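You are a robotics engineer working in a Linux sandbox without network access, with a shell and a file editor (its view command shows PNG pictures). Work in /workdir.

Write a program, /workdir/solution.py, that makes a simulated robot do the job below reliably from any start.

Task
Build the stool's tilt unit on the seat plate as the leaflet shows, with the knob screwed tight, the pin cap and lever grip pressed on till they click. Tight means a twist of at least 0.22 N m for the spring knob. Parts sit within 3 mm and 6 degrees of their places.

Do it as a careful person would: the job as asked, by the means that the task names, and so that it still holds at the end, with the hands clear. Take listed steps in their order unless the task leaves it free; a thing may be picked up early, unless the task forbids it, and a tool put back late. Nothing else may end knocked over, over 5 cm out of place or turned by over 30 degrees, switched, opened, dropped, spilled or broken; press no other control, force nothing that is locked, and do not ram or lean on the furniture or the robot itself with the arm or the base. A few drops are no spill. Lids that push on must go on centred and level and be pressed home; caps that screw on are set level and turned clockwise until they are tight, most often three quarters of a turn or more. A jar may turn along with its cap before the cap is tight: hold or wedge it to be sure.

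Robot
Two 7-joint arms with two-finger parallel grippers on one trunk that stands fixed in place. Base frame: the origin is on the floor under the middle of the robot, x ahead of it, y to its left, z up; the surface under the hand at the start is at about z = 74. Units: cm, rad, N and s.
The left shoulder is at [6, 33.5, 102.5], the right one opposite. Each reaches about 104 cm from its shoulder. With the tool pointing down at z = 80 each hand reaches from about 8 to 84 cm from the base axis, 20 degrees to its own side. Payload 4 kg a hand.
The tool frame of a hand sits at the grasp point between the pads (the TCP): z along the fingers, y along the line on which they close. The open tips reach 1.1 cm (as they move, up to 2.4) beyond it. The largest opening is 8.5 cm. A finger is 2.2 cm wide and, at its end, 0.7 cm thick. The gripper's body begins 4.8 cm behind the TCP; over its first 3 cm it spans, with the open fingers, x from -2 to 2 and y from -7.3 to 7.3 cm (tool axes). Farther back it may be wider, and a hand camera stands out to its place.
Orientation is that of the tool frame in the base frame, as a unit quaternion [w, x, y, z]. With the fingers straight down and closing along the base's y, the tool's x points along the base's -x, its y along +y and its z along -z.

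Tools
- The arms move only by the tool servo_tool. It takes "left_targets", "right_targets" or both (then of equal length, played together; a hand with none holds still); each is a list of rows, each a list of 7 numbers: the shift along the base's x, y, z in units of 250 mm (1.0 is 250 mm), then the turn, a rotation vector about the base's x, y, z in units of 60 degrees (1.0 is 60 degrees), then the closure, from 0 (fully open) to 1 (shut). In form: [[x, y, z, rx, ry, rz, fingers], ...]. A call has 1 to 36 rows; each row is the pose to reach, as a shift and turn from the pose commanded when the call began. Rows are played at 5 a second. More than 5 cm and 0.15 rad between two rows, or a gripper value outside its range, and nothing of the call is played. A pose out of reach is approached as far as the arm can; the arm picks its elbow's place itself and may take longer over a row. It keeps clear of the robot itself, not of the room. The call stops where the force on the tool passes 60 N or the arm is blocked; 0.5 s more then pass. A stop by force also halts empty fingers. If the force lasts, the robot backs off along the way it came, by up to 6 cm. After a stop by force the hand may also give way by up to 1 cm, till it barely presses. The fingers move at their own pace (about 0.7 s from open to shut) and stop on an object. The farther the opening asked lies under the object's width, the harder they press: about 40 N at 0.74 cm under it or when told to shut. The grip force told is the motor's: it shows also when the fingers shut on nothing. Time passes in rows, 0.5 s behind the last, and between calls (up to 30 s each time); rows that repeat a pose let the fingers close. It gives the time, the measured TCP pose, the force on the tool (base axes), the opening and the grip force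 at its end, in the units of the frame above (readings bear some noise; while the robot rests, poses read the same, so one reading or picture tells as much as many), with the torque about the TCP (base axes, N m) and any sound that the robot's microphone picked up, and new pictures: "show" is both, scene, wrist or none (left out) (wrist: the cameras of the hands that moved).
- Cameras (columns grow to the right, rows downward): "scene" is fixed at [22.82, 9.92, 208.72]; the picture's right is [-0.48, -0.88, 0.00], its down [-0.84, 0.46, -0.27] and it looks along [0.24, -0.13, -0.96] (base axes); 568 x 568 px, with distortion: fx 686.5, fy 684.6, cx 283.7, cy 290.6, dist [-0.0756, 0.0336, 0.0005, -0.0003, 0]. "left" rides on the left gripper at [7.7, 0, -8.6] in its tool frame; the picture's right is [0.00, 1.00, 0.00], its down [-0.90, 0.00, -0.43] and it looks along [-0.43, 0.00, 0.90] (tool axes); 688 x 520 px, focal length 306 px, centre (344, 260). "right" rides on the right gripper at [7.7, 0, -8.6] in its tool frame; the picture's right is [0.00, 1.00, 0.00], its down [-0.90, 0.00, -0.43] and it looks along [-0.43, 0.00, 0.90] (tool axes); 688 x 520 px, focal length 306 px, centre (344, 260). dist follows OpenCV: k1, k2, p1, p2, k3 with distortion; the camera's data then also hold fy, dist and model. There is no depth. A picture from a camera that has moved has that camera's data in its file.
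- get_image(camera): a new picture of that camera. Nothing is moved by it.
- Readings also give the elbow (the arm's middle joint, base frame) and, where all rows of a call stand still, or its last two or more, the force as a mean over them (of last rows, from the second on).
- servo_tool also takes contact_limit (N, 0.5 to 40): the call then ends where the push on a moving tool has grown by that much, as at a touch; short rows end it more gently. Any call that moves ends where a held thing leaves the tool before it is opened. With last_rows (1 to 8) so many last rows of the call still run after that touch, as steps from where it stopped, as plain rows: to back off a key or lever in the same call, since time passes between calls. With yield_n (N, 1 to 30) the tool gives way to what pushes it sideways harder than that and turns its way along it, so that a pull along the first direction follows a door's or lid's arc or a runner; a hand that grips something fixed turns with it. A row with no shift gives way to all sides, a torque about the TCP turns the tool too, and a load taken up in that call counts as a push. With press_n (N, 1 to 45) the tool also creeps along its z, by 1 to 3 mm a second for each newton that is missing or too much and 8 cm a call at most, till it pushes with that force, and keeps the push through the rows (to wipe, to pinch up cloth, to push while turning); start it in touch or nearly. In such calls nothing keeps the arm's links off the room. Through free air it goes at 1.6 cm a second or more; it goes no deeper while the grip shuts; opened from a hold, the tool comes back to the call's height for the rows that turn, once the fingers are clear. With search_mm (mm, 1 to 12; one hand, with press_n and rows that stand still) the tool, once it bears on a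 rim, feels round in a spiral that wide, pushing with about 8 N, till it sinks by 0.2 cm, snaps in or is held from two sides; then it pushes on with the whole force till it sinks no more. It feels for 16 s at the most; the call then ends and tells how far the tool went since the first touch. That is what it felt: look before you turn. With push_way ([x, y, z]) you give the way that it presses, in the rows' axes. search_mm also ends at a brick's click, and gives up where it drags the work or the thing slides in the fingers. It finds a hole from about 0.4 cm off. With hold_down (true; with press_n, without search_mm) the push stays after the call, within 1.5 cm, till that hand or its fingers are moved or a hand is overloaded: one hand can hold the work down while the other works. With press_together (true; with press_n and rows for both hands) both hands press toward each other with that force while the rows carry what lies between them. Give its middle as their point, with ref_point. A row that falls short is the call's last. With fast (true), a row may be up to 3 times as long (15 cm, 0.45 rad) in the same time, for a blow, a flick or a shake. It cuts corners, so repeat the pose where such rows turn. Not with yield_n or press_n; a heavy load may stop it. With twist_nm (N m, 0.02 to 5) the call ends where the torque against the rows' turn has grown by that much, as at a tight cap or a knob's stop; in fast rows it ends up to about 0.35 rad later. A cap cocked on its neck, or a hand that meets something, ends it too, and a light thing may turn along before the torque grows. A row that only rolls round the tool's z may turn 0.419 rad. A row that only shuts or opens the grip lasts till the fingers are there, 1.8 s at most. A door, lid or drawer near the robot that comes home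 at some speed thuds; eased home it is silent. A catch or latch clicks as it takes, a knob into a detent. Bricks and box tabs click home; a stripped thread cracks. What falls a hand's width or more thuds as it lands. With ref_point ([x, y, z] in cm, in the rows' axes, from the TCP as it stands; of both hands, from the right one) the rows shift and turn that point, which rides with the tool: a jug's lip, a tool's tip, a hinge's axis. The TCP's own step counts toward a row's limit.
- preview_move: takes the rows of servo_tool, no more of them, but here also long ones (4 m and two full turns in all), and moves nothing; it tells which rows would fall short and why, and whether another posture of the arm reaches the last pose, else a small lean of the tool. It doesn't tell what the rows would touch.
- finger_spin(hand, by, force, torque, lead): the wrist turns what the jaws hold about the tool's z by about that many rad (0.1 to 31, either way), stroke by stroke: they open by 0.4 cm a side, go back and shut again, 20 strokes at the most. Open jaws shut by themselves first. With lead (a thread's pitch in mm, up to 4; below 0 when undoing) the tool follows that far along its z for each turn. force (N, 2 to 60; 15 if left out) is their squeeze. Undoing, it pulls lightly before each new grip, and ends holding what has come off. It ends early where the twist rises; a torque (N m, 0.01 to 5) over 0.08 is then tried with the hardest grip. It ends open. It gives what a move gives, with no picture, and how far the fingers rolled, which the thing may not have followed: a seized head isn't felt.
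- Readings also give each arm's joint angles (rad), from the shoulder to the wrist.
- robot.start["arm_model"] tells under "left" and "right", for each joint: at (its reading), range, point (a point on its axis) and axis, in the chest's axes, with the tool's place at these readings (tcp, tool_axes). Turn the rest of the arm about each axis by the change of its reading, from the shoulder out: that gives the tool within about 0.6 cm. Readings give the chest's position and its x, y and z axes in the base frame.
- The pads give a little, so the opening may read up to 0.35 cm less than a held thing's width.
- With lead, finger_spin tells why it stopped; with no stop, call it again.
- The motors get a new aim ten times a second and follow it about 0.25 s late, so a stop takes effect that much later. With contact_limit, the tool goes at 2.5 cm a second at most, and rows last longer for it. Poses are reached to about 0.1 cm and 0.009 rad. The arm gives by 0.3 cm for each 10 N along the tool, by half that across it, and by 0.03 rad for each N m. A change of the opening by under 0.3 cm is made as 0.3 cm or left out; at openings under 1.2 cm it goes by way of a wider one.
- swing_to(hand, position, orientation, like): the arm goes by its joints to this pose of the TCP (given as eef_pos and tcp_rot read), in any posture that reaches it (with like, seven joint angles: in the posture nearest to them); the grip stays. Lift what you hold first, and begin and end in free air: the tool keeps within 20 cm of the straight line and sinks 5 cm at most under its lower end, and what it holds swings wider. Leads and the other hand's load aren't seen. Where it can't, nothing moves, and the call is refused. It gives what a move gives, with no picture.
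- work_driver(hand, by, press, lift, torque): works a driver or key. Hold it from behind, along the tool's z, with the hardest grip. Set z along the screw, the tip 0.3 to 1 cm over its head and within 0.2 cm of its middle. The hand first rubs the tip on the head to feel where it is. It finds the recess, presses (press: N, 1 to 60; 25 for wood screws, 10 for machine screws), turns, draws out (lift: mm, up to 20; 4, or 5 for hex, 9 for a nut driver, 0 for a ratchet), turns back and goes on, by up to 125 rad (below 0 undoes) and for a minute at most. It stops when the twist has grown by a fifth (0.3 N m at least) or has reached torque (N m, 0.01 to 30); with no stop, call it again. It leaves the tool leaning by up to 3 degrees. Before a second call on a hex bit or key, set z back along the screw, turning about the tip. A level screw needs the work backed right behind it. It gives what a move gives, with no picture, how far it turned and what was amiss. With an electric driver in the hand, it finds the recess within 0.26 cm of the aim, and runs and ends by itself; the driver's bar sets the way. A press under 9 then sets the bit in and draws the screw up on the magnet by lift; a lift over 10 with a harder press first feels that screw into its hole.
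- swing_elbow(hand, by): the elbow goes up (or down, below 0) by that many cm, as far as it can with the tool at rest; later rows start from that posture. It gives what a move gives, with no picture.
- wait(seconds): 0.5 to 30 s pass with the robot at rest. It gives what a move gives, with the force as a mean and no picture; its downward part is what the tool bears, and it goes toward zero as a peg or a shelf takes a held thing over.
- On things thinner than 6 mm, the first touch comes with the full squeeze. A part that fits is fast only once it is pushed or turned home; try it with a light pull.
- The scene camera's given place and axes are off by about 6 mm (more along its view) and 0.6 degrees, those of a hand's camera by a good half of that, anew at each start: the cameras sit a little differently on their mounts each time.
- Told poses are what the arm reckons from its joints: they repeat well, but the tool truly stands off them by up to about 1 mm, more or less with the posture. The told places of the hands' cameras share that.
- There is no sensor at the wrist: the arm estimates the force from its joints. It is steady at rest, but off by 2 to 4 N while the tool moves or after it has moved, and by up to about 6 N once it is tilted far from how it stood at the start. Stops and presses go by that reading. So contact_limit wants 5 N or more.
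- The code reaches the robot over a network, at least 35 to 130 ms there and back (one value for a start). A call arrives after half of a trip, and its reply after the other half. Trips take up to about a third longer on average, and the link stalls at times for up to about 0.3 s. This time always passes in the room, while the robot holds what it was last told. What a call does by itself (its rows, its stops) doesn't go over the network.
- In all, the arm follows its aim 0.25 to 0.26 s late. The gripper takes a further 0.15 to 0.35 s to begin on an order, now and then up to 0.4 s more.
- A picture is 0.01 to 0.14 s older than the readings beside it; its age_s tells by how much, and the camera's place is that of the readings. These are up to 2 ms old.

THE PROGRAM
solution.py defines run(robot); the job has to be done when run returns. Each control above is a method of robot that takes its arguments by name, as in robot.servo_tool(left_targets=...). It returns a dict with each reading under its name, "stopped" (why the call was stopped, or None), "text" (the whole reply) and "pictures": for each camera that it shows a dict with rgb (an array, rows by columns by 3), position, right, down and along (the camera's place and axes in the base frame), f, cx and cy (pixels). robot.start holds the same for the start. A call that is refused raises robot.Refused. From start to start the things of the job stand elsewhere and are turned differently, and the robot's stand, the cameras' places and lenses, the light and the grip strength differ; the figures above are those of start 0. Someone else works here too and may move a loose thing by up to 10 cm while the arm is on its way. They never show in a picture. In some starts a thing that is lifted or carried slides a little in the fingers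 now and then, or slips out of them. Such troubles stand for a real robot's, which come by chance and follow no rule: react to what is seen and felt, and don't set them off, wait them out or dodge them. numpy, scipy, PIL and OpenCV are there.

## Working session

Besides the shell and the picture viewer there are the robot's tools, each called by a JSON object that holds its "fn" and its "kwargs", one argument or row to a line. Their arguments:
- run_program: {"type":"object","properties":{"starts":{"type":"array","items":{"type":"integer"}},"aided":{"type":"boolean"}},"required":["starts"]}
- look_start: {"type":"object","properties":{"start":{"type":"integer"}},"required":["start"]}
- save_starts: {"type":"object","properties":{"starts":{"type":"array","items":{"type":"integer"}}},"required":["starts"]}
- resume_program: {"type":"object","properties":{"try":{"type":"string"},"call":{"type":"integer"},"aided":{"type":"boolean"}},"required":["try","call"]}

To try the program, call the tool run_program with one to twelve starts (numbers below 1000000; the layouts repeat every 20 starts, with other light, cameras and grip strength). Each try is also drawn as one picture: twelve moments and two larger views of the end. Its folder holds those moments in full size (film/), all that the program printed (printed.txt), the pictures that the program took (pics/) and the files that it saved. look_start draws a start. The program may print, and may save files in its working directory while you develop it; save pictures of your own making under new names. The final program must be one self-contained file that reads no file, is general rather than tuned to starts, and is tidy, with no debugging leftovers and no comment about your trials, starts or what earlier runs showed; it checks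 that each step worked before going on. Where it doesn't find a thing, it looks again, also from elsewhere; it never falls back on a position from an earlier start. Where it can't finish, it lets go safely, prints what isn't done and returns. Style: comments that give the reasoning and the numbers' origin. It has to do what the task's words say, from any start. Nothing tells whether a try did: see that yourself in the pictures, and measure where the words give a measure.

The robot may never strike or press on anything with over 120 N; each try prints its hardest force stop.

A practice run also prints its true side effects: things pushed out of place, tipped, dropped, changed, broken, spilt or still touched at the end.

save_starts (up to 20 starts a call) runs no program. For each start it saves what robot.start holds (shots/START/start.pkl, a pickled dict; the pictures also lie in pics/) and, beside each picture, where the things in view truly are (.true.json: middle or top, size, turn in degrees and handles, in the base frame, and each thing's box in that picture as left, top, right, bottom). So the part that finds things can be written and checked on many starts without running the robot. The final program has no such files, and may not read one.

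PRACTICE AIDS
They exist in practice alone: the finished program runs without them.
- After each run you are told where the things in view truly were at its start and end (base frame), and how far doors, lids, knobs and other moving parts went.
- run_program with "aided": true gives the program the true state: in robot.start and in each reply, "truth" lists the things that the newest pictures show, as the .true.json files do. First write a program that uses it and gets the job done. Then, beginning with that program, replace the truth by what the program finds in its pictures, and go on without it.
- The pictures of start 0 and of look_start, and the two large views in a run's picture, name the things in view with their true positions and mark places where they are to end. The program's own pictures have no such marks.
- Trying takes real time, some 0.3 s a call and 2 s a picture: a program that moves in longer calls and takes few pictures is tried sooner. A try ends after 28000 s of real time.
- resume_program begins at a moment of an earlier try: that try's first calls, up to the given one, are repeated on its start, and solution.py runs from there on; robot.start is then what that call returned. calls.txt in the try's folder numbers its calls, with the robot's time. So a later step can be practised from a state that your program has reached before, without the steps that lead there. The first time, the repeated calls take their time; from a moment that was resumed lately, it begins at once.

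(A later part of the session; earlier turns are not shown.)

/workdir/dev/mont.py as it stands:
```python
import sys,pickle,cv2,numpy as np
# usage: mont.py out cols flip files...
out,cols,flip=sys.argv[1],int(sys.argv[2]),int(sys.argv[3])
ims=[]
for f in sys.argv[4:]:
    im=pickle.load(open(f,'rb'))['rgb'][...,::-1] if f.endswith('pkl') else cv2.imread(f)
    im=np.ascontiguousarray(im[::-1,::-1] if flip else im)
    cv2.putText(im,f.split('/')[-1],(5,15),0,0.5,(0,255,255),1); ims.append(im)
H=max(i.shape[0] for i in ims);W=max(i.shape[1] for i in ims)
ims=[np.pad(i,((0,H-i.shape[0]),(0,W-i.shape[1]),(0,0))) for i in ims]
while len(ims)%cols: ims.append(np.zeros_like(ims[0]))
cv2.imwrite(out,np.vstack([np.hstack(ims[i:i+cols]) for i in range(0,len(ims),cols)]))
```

{"fn": "run_program", "kwargs": {
  "starts": [1,2]
}}

```text
start 1: the program ran to its end; ended at 285 s after 113 calls; force stops 0; side effects: rocker plate is still touched; rocker housing is still touched; picture: runs/012_start1/film.png
truly, at the start (base frame, cm): rubber stop middle [53.5, -6.6, 75.4], turned 130.0 degrees; rubber stop middle [74.3, 32.7, 75.4], turned -54.0 degrees; rubber stop middle [64.7, 18.9, 75.4], turned -90.0 degrees; rocker housing middle [50.0, 27.2, 76.4], turned -162.0 degrees; pivot pin middle [75.6, 24.8, 76.8], turned 0.0 degrees; lift sleeve middle [47.3, -3.5, 76.9], turned -139.0 degrees; spring seat middle [68.9, -22.6, 75.6], turned 41.0 degrees; coil spring middle [59.2, -24.7, 76.9], turned -138.0 degrees; spring disc middle [78.2, -12.6, 76.0], turned -90.0 degrees; lever rod middle [50.7, -16.6, 76.8], turned -180.0 degrees; pin cap middle [56.1, -21.8, 76.8], turned 0.0 degrees; spring knob middle [81.9, -24.6, 76.2], turned 150.0 degrees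; lever grip middle [56.1, -12.5, 76.8], turned 0.0 degrees; orange t-shirt middle [66.8, -46.4, 76.4], its own corners (two of the hem, then the upper outer ends) [[48.0, -46.7, 74.2], [64.3, -43.7, 74.1], [56.7, -37.8, 74.1], [66.2, -58.3, 76.5]], the middle of its top edge [66.2, -42.3, 78.8], 21% lying open; seat plate middle [64.7, 3.4, 80.3], turned -90.0 degrees; tilt kit board middle [75.7, 3.4, 75.4], turned -90.0 degrees
truly, at the end (base frame, cm): rubber stop middle [71.0, 2.5, 75.8], turned 174.0 degrees; rubber stop middle [70.9, 5.4, 75.8], turned -37.0 degrees; rubber stop middle [57.8, 3.2, 75.8], turned -64.0 degrees; rocker housing middle [63.7, 3.6, 82.7], turned -87.0 degrees; pivot pin middle [75.6, 24.8, 76.8], turned 0.0 degrees; lift sleeve middle [47.3, -3.5, 76.9], turned -139.0 degrees; spring seat middle [68.9, -22.6, 75.6], turned 41.0 degrees; coil spring middle [59.2, -24.7, 76.9], turned -138.0 degrees; spring disc middle [78.2, -12.6, 76.0], turned -90.0 degrees; lever rod middle [50.7, -16.6, 76.8], turned -180.0 degrees; pin cap middle [56.1, -21.8, 76.8], turned 0.0 degrees; spring knob middle [81.9, -24.6, 76.2], turned 150.0 degrees; lever grip middle [56.1, -12.5, 76.8], turned 0.0 degrees; seat plate middle [64.4, 3.6, 80.3], turned -87.0 degrees; tilt kit board middle [75.7, 3.4, 75.4], turned -90.0 degrees; tilt leaflet middle [94.5, 3.4, 88.2], turned -90.0 degrees
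the tool got 
[91 307s] search -0.18 [ 0.18  0.81 -0.18] t: 218.9
left_eef_pos: [71.51, 5.59, 77.96]
left_tcp_rot: [0.053, 0.793, -0.602, 0.071]
left_wrist_force: [0.9, -2.3, 8.3]
left_mean force: [-1.62, 1.13, 9.61]
left_moment: [-0.32, -0.07, -0.08]
left_ 
[92 311s] in -0.18 [-4.1 -3.6 10.6] None 
[95 317s] placed stop [ 0.02  0.05 -0.05] 0.81 (0.25, 68.37) <o095>
[95 317s] plan housing left 1.05 [-4.12  0.    1.22] [ 0.17  0.   -0.98] 
[99 322s] hover housing [ 0.01  0.03 -0.02] 0.89 <o099>
[102 328s] grip 5.2 5.2 29.9 [-2.4  2.1  3.9] 
[106 339s] sight housing cam [0.   0.06 0.02] in hand [-0.02  0.01 -0.05] [ 0.04 -0.01  0.07] (0.88, 164.43) <o106>
[108 351s] in 4.62 [ 0.2  1.  -0.4] stopped in row 18 (left hand): the force on the tool changed by as much as was asked; the commanded pose now lies on the row's line, as far along as the tool got 
[109 378s] search 3.19 [-0.46 -0.14  3.19] t: 257.8
left_eef_pos: [67.61, 3.28, 82.84]
left_tcp_rot: [0.002, 0.997, 0.005, 0.071]
left_wrist_force: [-2.0, 1.1, -0.2]
left_mean force: [-1.99, 0.78, 4.11]
left_moment: [-0.22, -0.42, -0.14]
left_ 
[110 382s] in 3.19 [-2.1  0.3 -1.3] stopped in row 4 (left hand): the force on the tool changed by as much as was asked; the commanded pose now lies on the row's line, as far along as the tool got 
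[111 406s] search 2.51 [-1.11  0.16  2.51] t: 266.5
left_eef_pos: [66.96, 3.58, 82.16]
left_tcp_rot: [0.001, 0.998, 0.013, 0.057]
left_wrist_force: [-2.5, 0.3, -3.0]
left_mean force: [-1.97, 0.34, 5.33]
left_moment: [-0.1, -0.62, -0.12]
left_g 
[112 410s] in 2.44 [-2.9  0.4 -1.4] stopped in row 4 (left hand): the force on the tool changed by as much as was asked; the commanded pose now lies on the row's line, as far along as the tool got 
[113 493s] search 2.23 [-1.25  0.41  2.23] t: 284.9
left_eef_pos: [66.82, 3.83, 81.88]
left_tcp_rot: [0.001, 0.998, 0.028, 0.048]
left_wrist_force: [-2.7, 1.1, 5.3]
left_mean force: [-0.77, -0.34, 5.45]
left_moment: [0.37, -0.13, -0.14]
left_g 
Traceback (most recent call last):
  File "solution.py", line 7, in run
    j.step(k); d.save(j,f'_s{k}')
    ~~~~~~^^^
  File "/workdir/dev/main.py", line 1180, in step
    arm = self.fetch(kind, place)
  File "/workdir/dev/main.py", line 1158, in fetch
    self.insert(self.arms[plan.hand], place, plan.drop)
    ~~~~~~~~~~~^^^^^^^^^^^^^^^^^^^^^^^^^^^^^^^^^^^^^^^^
  File "/workdir/dev/main.py", line 1127, in insert
    raise Trouble(f"the {kind} does not go in")
main.Trouble: the housing does not go in

start 2: the program ran to its end; ended at 178 s after 67 calls; force stops 0; side effects: none; picture: runs/012_start2/film.png
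truly, at the start (base frame, cm): rubber stop middle [50.8, -5.1, 75.4], turned -104.0 degrees; rubber stop middle [50.1, 20.6, 75.4], turned 124.0 degrees; rubber stop middle [57.0, 19.8, 75.4], turned -138.0 degrees; rocker housing middle [62.5, 30.4, 76.4], turned 93.0 degrees; pivot pin middle [79.1, 21.3, 76.8], turned 0.0 degrees; lift sleeve middle [66.7, -13.6, 76.9], turned -90.0 degrees; spring seat middle [66.7, -20.6, 75.6], turned -90.0 degrees; coil spring middle [75.9, -28.7, 76.9], turned 55.0 degrees; spring disc middle [81.7, -16.1, 76.0], turned -90.0 degrees; lever rod middle [54.2, -20.1, 76.8], turned -180.0 degrees; pin cap middle [59.6, -25.3, 76.8], turned 0.0 degrees; spring knob middle [74.5, -22.1, 76.2], turned -126.0 degrees; lever grip middle [59.6, -16.0, 76.8], turned 0.0 degrees; seat plate middle [68.2, -0.1, 80.3], turned -90.0 degrees; tilt kit board middle [79.2, -0.1, 75.4], turned -90.0 degrees; orange t-shirt middle [70.3, -49.9, 76.4], its own corners (two of the hem, then the upper outer ends) [[51.5, -50.3, 74.2], [67.8, -47.2, 74.1], [60.3, -41.3, 74.1], [69.7, -61.8, 76.5]], the middle of its top edge [69.7, -45.8, 78.8], 21% lying open
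truly, at the end (base frame, cm): rubber stop middle [50.8, -5.1, 75.4], turned -104.0 degrees; rubber stop middle [56.6, 20.8, 75.4], turned 126.0 degrees; rubber stop middle [61.7, -0.2, 75.8], turned -11.0 degrees; rocker housing middle [62.5, 30.4, 76.4], turned 93.0 degrees; pivot pin middle [79.1, 21.3, 76.8], turned 0.0 degrees; lift sleeve middle [66.7, -13.6, 76.9], turned -90.0 degrees; spring seat middle [66.7, -20.6, 75.6], turned -90.0 degrees; coil spring middle [75.9, -28.7, 76.9], turned 55.0 degrees; spring disc middle [81.7, -16.1, 76.0], turned -90.0 degrees; lever rod middle [54.2, -20.1, 76.8], turned -180.0 degrees; pin cap middle [59.6, -25.3, 76.8], turned 0.0 degrees; spring knob middle [74.5, -22.1, 76.2], turned -126.0 degrees; lever grip middle [59.6, -16.0, 76.8], turned 0.0 degrees; seat plate middle [68.2, -0.2, 80.3], turned -90.0 degrees; tilt kit board middle [79.2, -0.1, 75.4], turned -90.0 degrees; orange t-shirt middle [70.3, -49.9, 76.4], its own corners (two of the hem, then the upper outer ends) [[51.5, -50.3, 74.2], [67.8, -47.2, 74.1], [60.3, -41.3, 74.1], [69.7, -61.8, 76.5]], the middle of its top edge [69.7, -45.8, 78.8], 21% lying open
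[41 77s] found housing [-5.65 30.58  1.47] 0.72 
[41 79s] found stop [-17.45  -4.94   0.47] 0.8 
[41 80s] found stop [-11.2   19.96   0.55] 0.76 
[41 81s] found stop [-18.06  20.76   0.49] 0.75 
[41 84s] found cap [ -8.62 -25.26   1.85] 0.61 
[41 86s] found spring [  7.66 -28.57   1.99] 0.72 
[41 87s] found pin [11.01 21.44  1.86] 0.73 
[41 91s] found knob [  6.34 -22.02   1.18] 0.43 
[41 94s] found grip [ -8.61 -15.88   1.82] 0.78 
[41 96s] found disc [ 13.53 -16.04   1.07] 0.76 
[41 99s] found seat [ -1.54 -20.53   0.7 ] 0.74 
[41 101s] found rod [-14.01 -20.03   1.92] 0.77 
[41 104s] found sleeve [ -1.52 -13.51   1.98] 0.64 
[41 111s] plan stop left 1.72 [-0.85  0.    2.12] [ 0.5   0.   -0.87] 
[46 143s] hover stop [ 0.04  0.05 -0.03] 0.71 <o046>
[49 150s] grip 1.66 1.98 23.8 [-1.1 -1.1  0.5] 
[54 168s] sight stop cam [ 0.02 -0.09  0.03] in hand [-0.11 -0.    0.06] [ 0.03 -0.34  0.02] (0.56, 55.85) <o054>
[57 183s] in 0.03 [-2.   2.4  7.6] None 
[60 190s] placed stop [-0.02  0.    0.07] 0.16 (0.72, 39.87) <o060>
[60 191s] plan stop left 1.23 [-0.4   0.    2.25] [ 0.34  0.   -0.94] 
[64 201s] hover stop [0.06 0.06 0.03] 0.77 <o064>
[67 206s] grip 1.25 1.98 0.0 [-0.1  1.   0. ] 
Traceback (most recent call last):
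  File "solution.py", line 7, in run
    j.step(k); d.save(j,f'_s{k}')
    ~~~~~~^^^
  File "/workdir/dev/main.py", line 1180, in step
    arm = self.fetch(kind, place)
  File "/workdir/dev/main.py", line 1157, in fetch
    self.pick(part, plan)
    ~~~~~~~~~^^^^^^^^^^^^
  File "/workdir/dev/main.py", line 1086, in pick
    raise Trouble(f"the fingers did not close on the {part.kind}")
main.Trouble: the fingers did not close on the stop
```

```bash
cd /workdir; grep -E '^\[' runs/012_start1/printed.txt | cut -c1-170 | tail -n +14 | head -32; grep -v -E '^(left|right|chest)_?' runs/012_start1/log.txt | sed -n '/^## 8[6-9]/,/^## 93/p' | cut -c1-330
```

```text
[41 112s] plan stop left 1.74 [-0.85  0.    2.17] [ 0.5   0.   -0.87] 
[46 143s] hover stop [ 0.04  0.06 -0.02] 0.75 <o046>
[49 151s] grip 1.72 1.98 17.8 [-0.8  1.1  2.4] 
[53 160s] sight stop cam [-0.03 -0.12  0.01] in hand [-0.07 -0.    0.01] [0.04 0.25 0.02] (0.58, 54.78) <o053>
[56 174s] in 0.01 [1.  1.  7.1] None 
[59 180s] placed stop [0.01 0.01 0.08] 0.08 (0.8, 34.42) <o059>
[59 182s] plan stop left 1.09 [-0.38  0.    2.17] [ 0.17  0.   -0.98] 
[63 188s] hover stop [ 0.1   0.06 -0.  ] 0.77 <o063>
[66 194s] grip 1.72 1.98 17.7 [0.2 2.5 3.5] 
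[70 203s] sight stop cam [ 0.03 -0.06  0.04] in hand [-0.18 -0.    0.1 ] [-0.04  1.97 -0.01] (0.62, 49.41) <o070>
[72 209s] in 0.49 [-0.1  2.7  4.2] stopped in row 6 (left hand): the force on the tool changed by as much as was asked; the commanded pose now lies on the row's line, as 
[73 222s] search -0.14 [-0.04  0.14 -0.14] t: 177.2
[74 224s] in -0.14 [-0.5  1.   3.3] None 
[77 229s] placed stop [-0.    0.08  0.05] 2.16 (0.78, 65.46) <o077>
[77 229s] plan stop left 1.11 [-0.38  0.    2.17] [ 0.17  0.   -0.98] 
[81 235s] hover stop [-0.02 -0.    0.  ] 0.75 <o081>
[84 241s] grip 1.76 1.98 17.7 [1.3 0.9 1.7] 
[88 253s] sight stop cam [0.02 0.02 0.02] in hand [-0.14  0.01  0.12] [0.01 0.41 0.  ] (0.58, 52.79) <o088>
[90 258s] in 0.48 [-1.9  1.2  3.2] stopped in row 6 (left hand): the force on the tool changed by as much as was asked; the commanded pose now lies on the row's line, as 
[91 307s] search -0.18 [ 0.18  0.81 -0.18] t: 218.9
[92 311s] in -0.18 [-4.1 -3.6 10.6] None 
[95 317s] placed stop [ 0.02  0.05 -0.05] 0.81 (0.25, 68.37) <o095>
[95 317s] plan housing left 1.05 [-4.12  0.    1.22] [ 0.17  0.   -0.98] 
[99 322s] hover housing [ 0.01  0.03 -0.02] 0.89 <o099>
[102 328s] grip 5.2 5.2 29.9 [-2.4  2.1  3.9] 
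[106 339s] sight housing cam [0.   0.06 0.02] in hand [-0.02  0.01 -0.05] [ 0.04 -0.01  0.07] (0.88, 164.43) <o106>
[108 351s] in 4.62 [ 0.2  1.  -0.4] stopped in row 18 (left hand): the force on the tool changed by as much as was asked; the commanded pose now lies on the row's line, a
[109 378s] search 3.19 [-0.46 -0.14  3.19] t: 257.8
[110 382s] in 3.19 [-2.1  0.3 -1.3] stopped in row 4 (left hand): the force on the tool changed by as much as was asked; the commanded pose now lies on the row's line, as
[111 406s] search 2.51 [-1.11  0.16  2.51] t: 266.5
[112 410s] in 2.44 [-2.9  0.4 -1.4] stopped in row 4 (left hand): the force on the tool changed by as much as was asked; the commanded pose now lies on the row's line, as
[113 493s] search 2.23 [-1.25  0.41  2.23] t: 284.9
## 86 servo_tool {'left_targets': '18 rows to [-2.19, -19.79, 0.51, 0.45, -0.0, 9.92, 0.86]'} stopped=None
t: 198.9
## 87 servo_tool {'left_targets': '10 rows to [-0.9, -8.15, -0.71, -0.47, -0.06, 4.03, 0.86]'} stopped=None
t: 201.4
## 88 get_image {'camera': 'left'} stopped=None
taken
## 89 servo_tool {'left_targets': '2 rows to [0.08, -0.06, 0.15, 0.5, 0.34, 0.0, 0.86]'} stopped=None
t: 202.5
## 90 servo_tool {'left_targets': '6 rows to [0.0, 0.0, -1.8, 0.0, 0.0, 0.0, 0.86]', 'contact_limit': 8} stopped=stopped in row 6 (left hand): the force on the tool changed by as much as was asked; the commanded pose now lies on the row's line, as far along as the tool got
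t: 204.6
stopped in row 6 (left hand): the force on the tool changed by as much as was asked; the commanded pose now lies on the row's line, as far along as the tool got
## 91 servo_tool {'left_targets': '3 rows to [0.0, 0.0, 0.0, 0.0, 0.0, 0.0, 0.86]', 'press_n': 10, 'search_mm': 3, 'push_way': [-0.0, -0.0, -1.0]} stopped=None
t: 218.9
the left tool went since the first touch: [0.2, 0.79, -0.17]
## 92 servo_tool {'left_targets': '1 rows to [0.0, 0.0, -0.12, 0.0, 0.0, 0.0, 0.86]', 'contact_limit': 8} stopped=None
t: 219.9
## 93 servo_tool {'left_targets': '3 rows to [0.0, 0.0, 0.0, 0.0, 0.0, 0.0, 0.67]'} stopped=None
```

View /workdir/runs/012_start2/film.png

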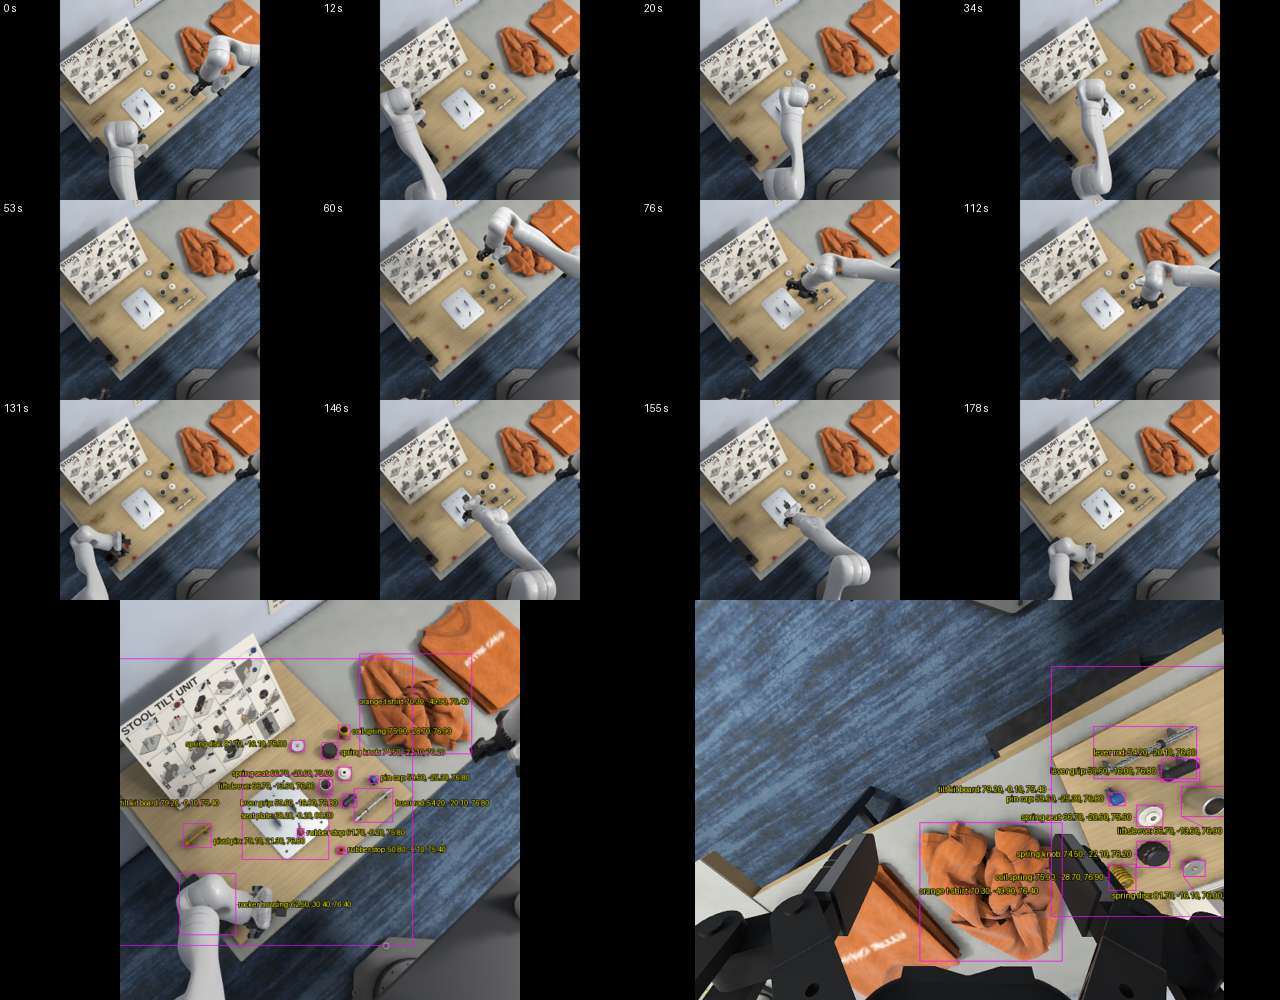

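```bash
cd /workdir; python dev/mont.py pics/a.png 4 0 runs/012_start2/o0{46,54,60,64}*.jpg runs/012_start1/o0{70,77,88,95}*.jpg; grep -v -E '^(right|chest)_?|joint|elbow' runs/012_start2/log.txt | sed -n '/^## 65/,$p' | cut -c1-230; ls runs/012_start2/film
```

```text
## 65 servo_tool {'left_targets': '2 rows to [-0.48, -0.5, -2.34, 0.01, -0.02, -0.0, 0.51]'} stopped=None
t: 174.0
left_eef_pos: [50.95, 21.49, 80.2]
left_tcp_rot: [-0.144, -0.381, 0.911, -0.063]
left_wrist_force: [-0.3, -0.6, -0.5]
left_moment: [0.02, 0.14, 0.2]
left_gripper_width: 4.16
left_grasp_force: 0.1
## 66 servo_tool {'left_targets': '7 rows to [-0.54, -0.56, -2.38, 0.0, -0.0, 0.0, 0.51]', 'contact_limit': 10} stopped=None
t: 176.0
left_eef_pos: [50.36, 20.85, 77.79]
left_tcp_rot: [-0.144, -0.381, 0.911, -0.063]
left_wrist_force: [-0.1, 0.9, 0.0]
left_moment: [-0.18, 0.15, 0.09]
left_gripper_width: 4.16
left_grasp_force: 0.0
## 67 servo_tool {'left_targets': '3 rows to [0.0, 0.0, 0.0, 0.0, 0.0, 0.0, 0.86]'} stopped=None
t: 177.8
left_eef_pos: [50.36, 20.85, 77.8]
left_tcp_rot: [-0.144, -0.382, 0.911, -0.063]
left_wrist_force: [-0.1, 1.0, 0.0]
left_mean force: [-0.11, 0.92, 0.04]
left_moment: [-0.16, 0.14, 0.08]
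left_gripper_width: 1.25
left_grasp_force: 0.0
00_0s.png
01_12s.png
02_20s.png
03_34s.png
04_53s.png
05_60s.png
06_76s.png
07_112s.png
08_131s.png
09_146s.png
10_155s.png
11_178s.png
```

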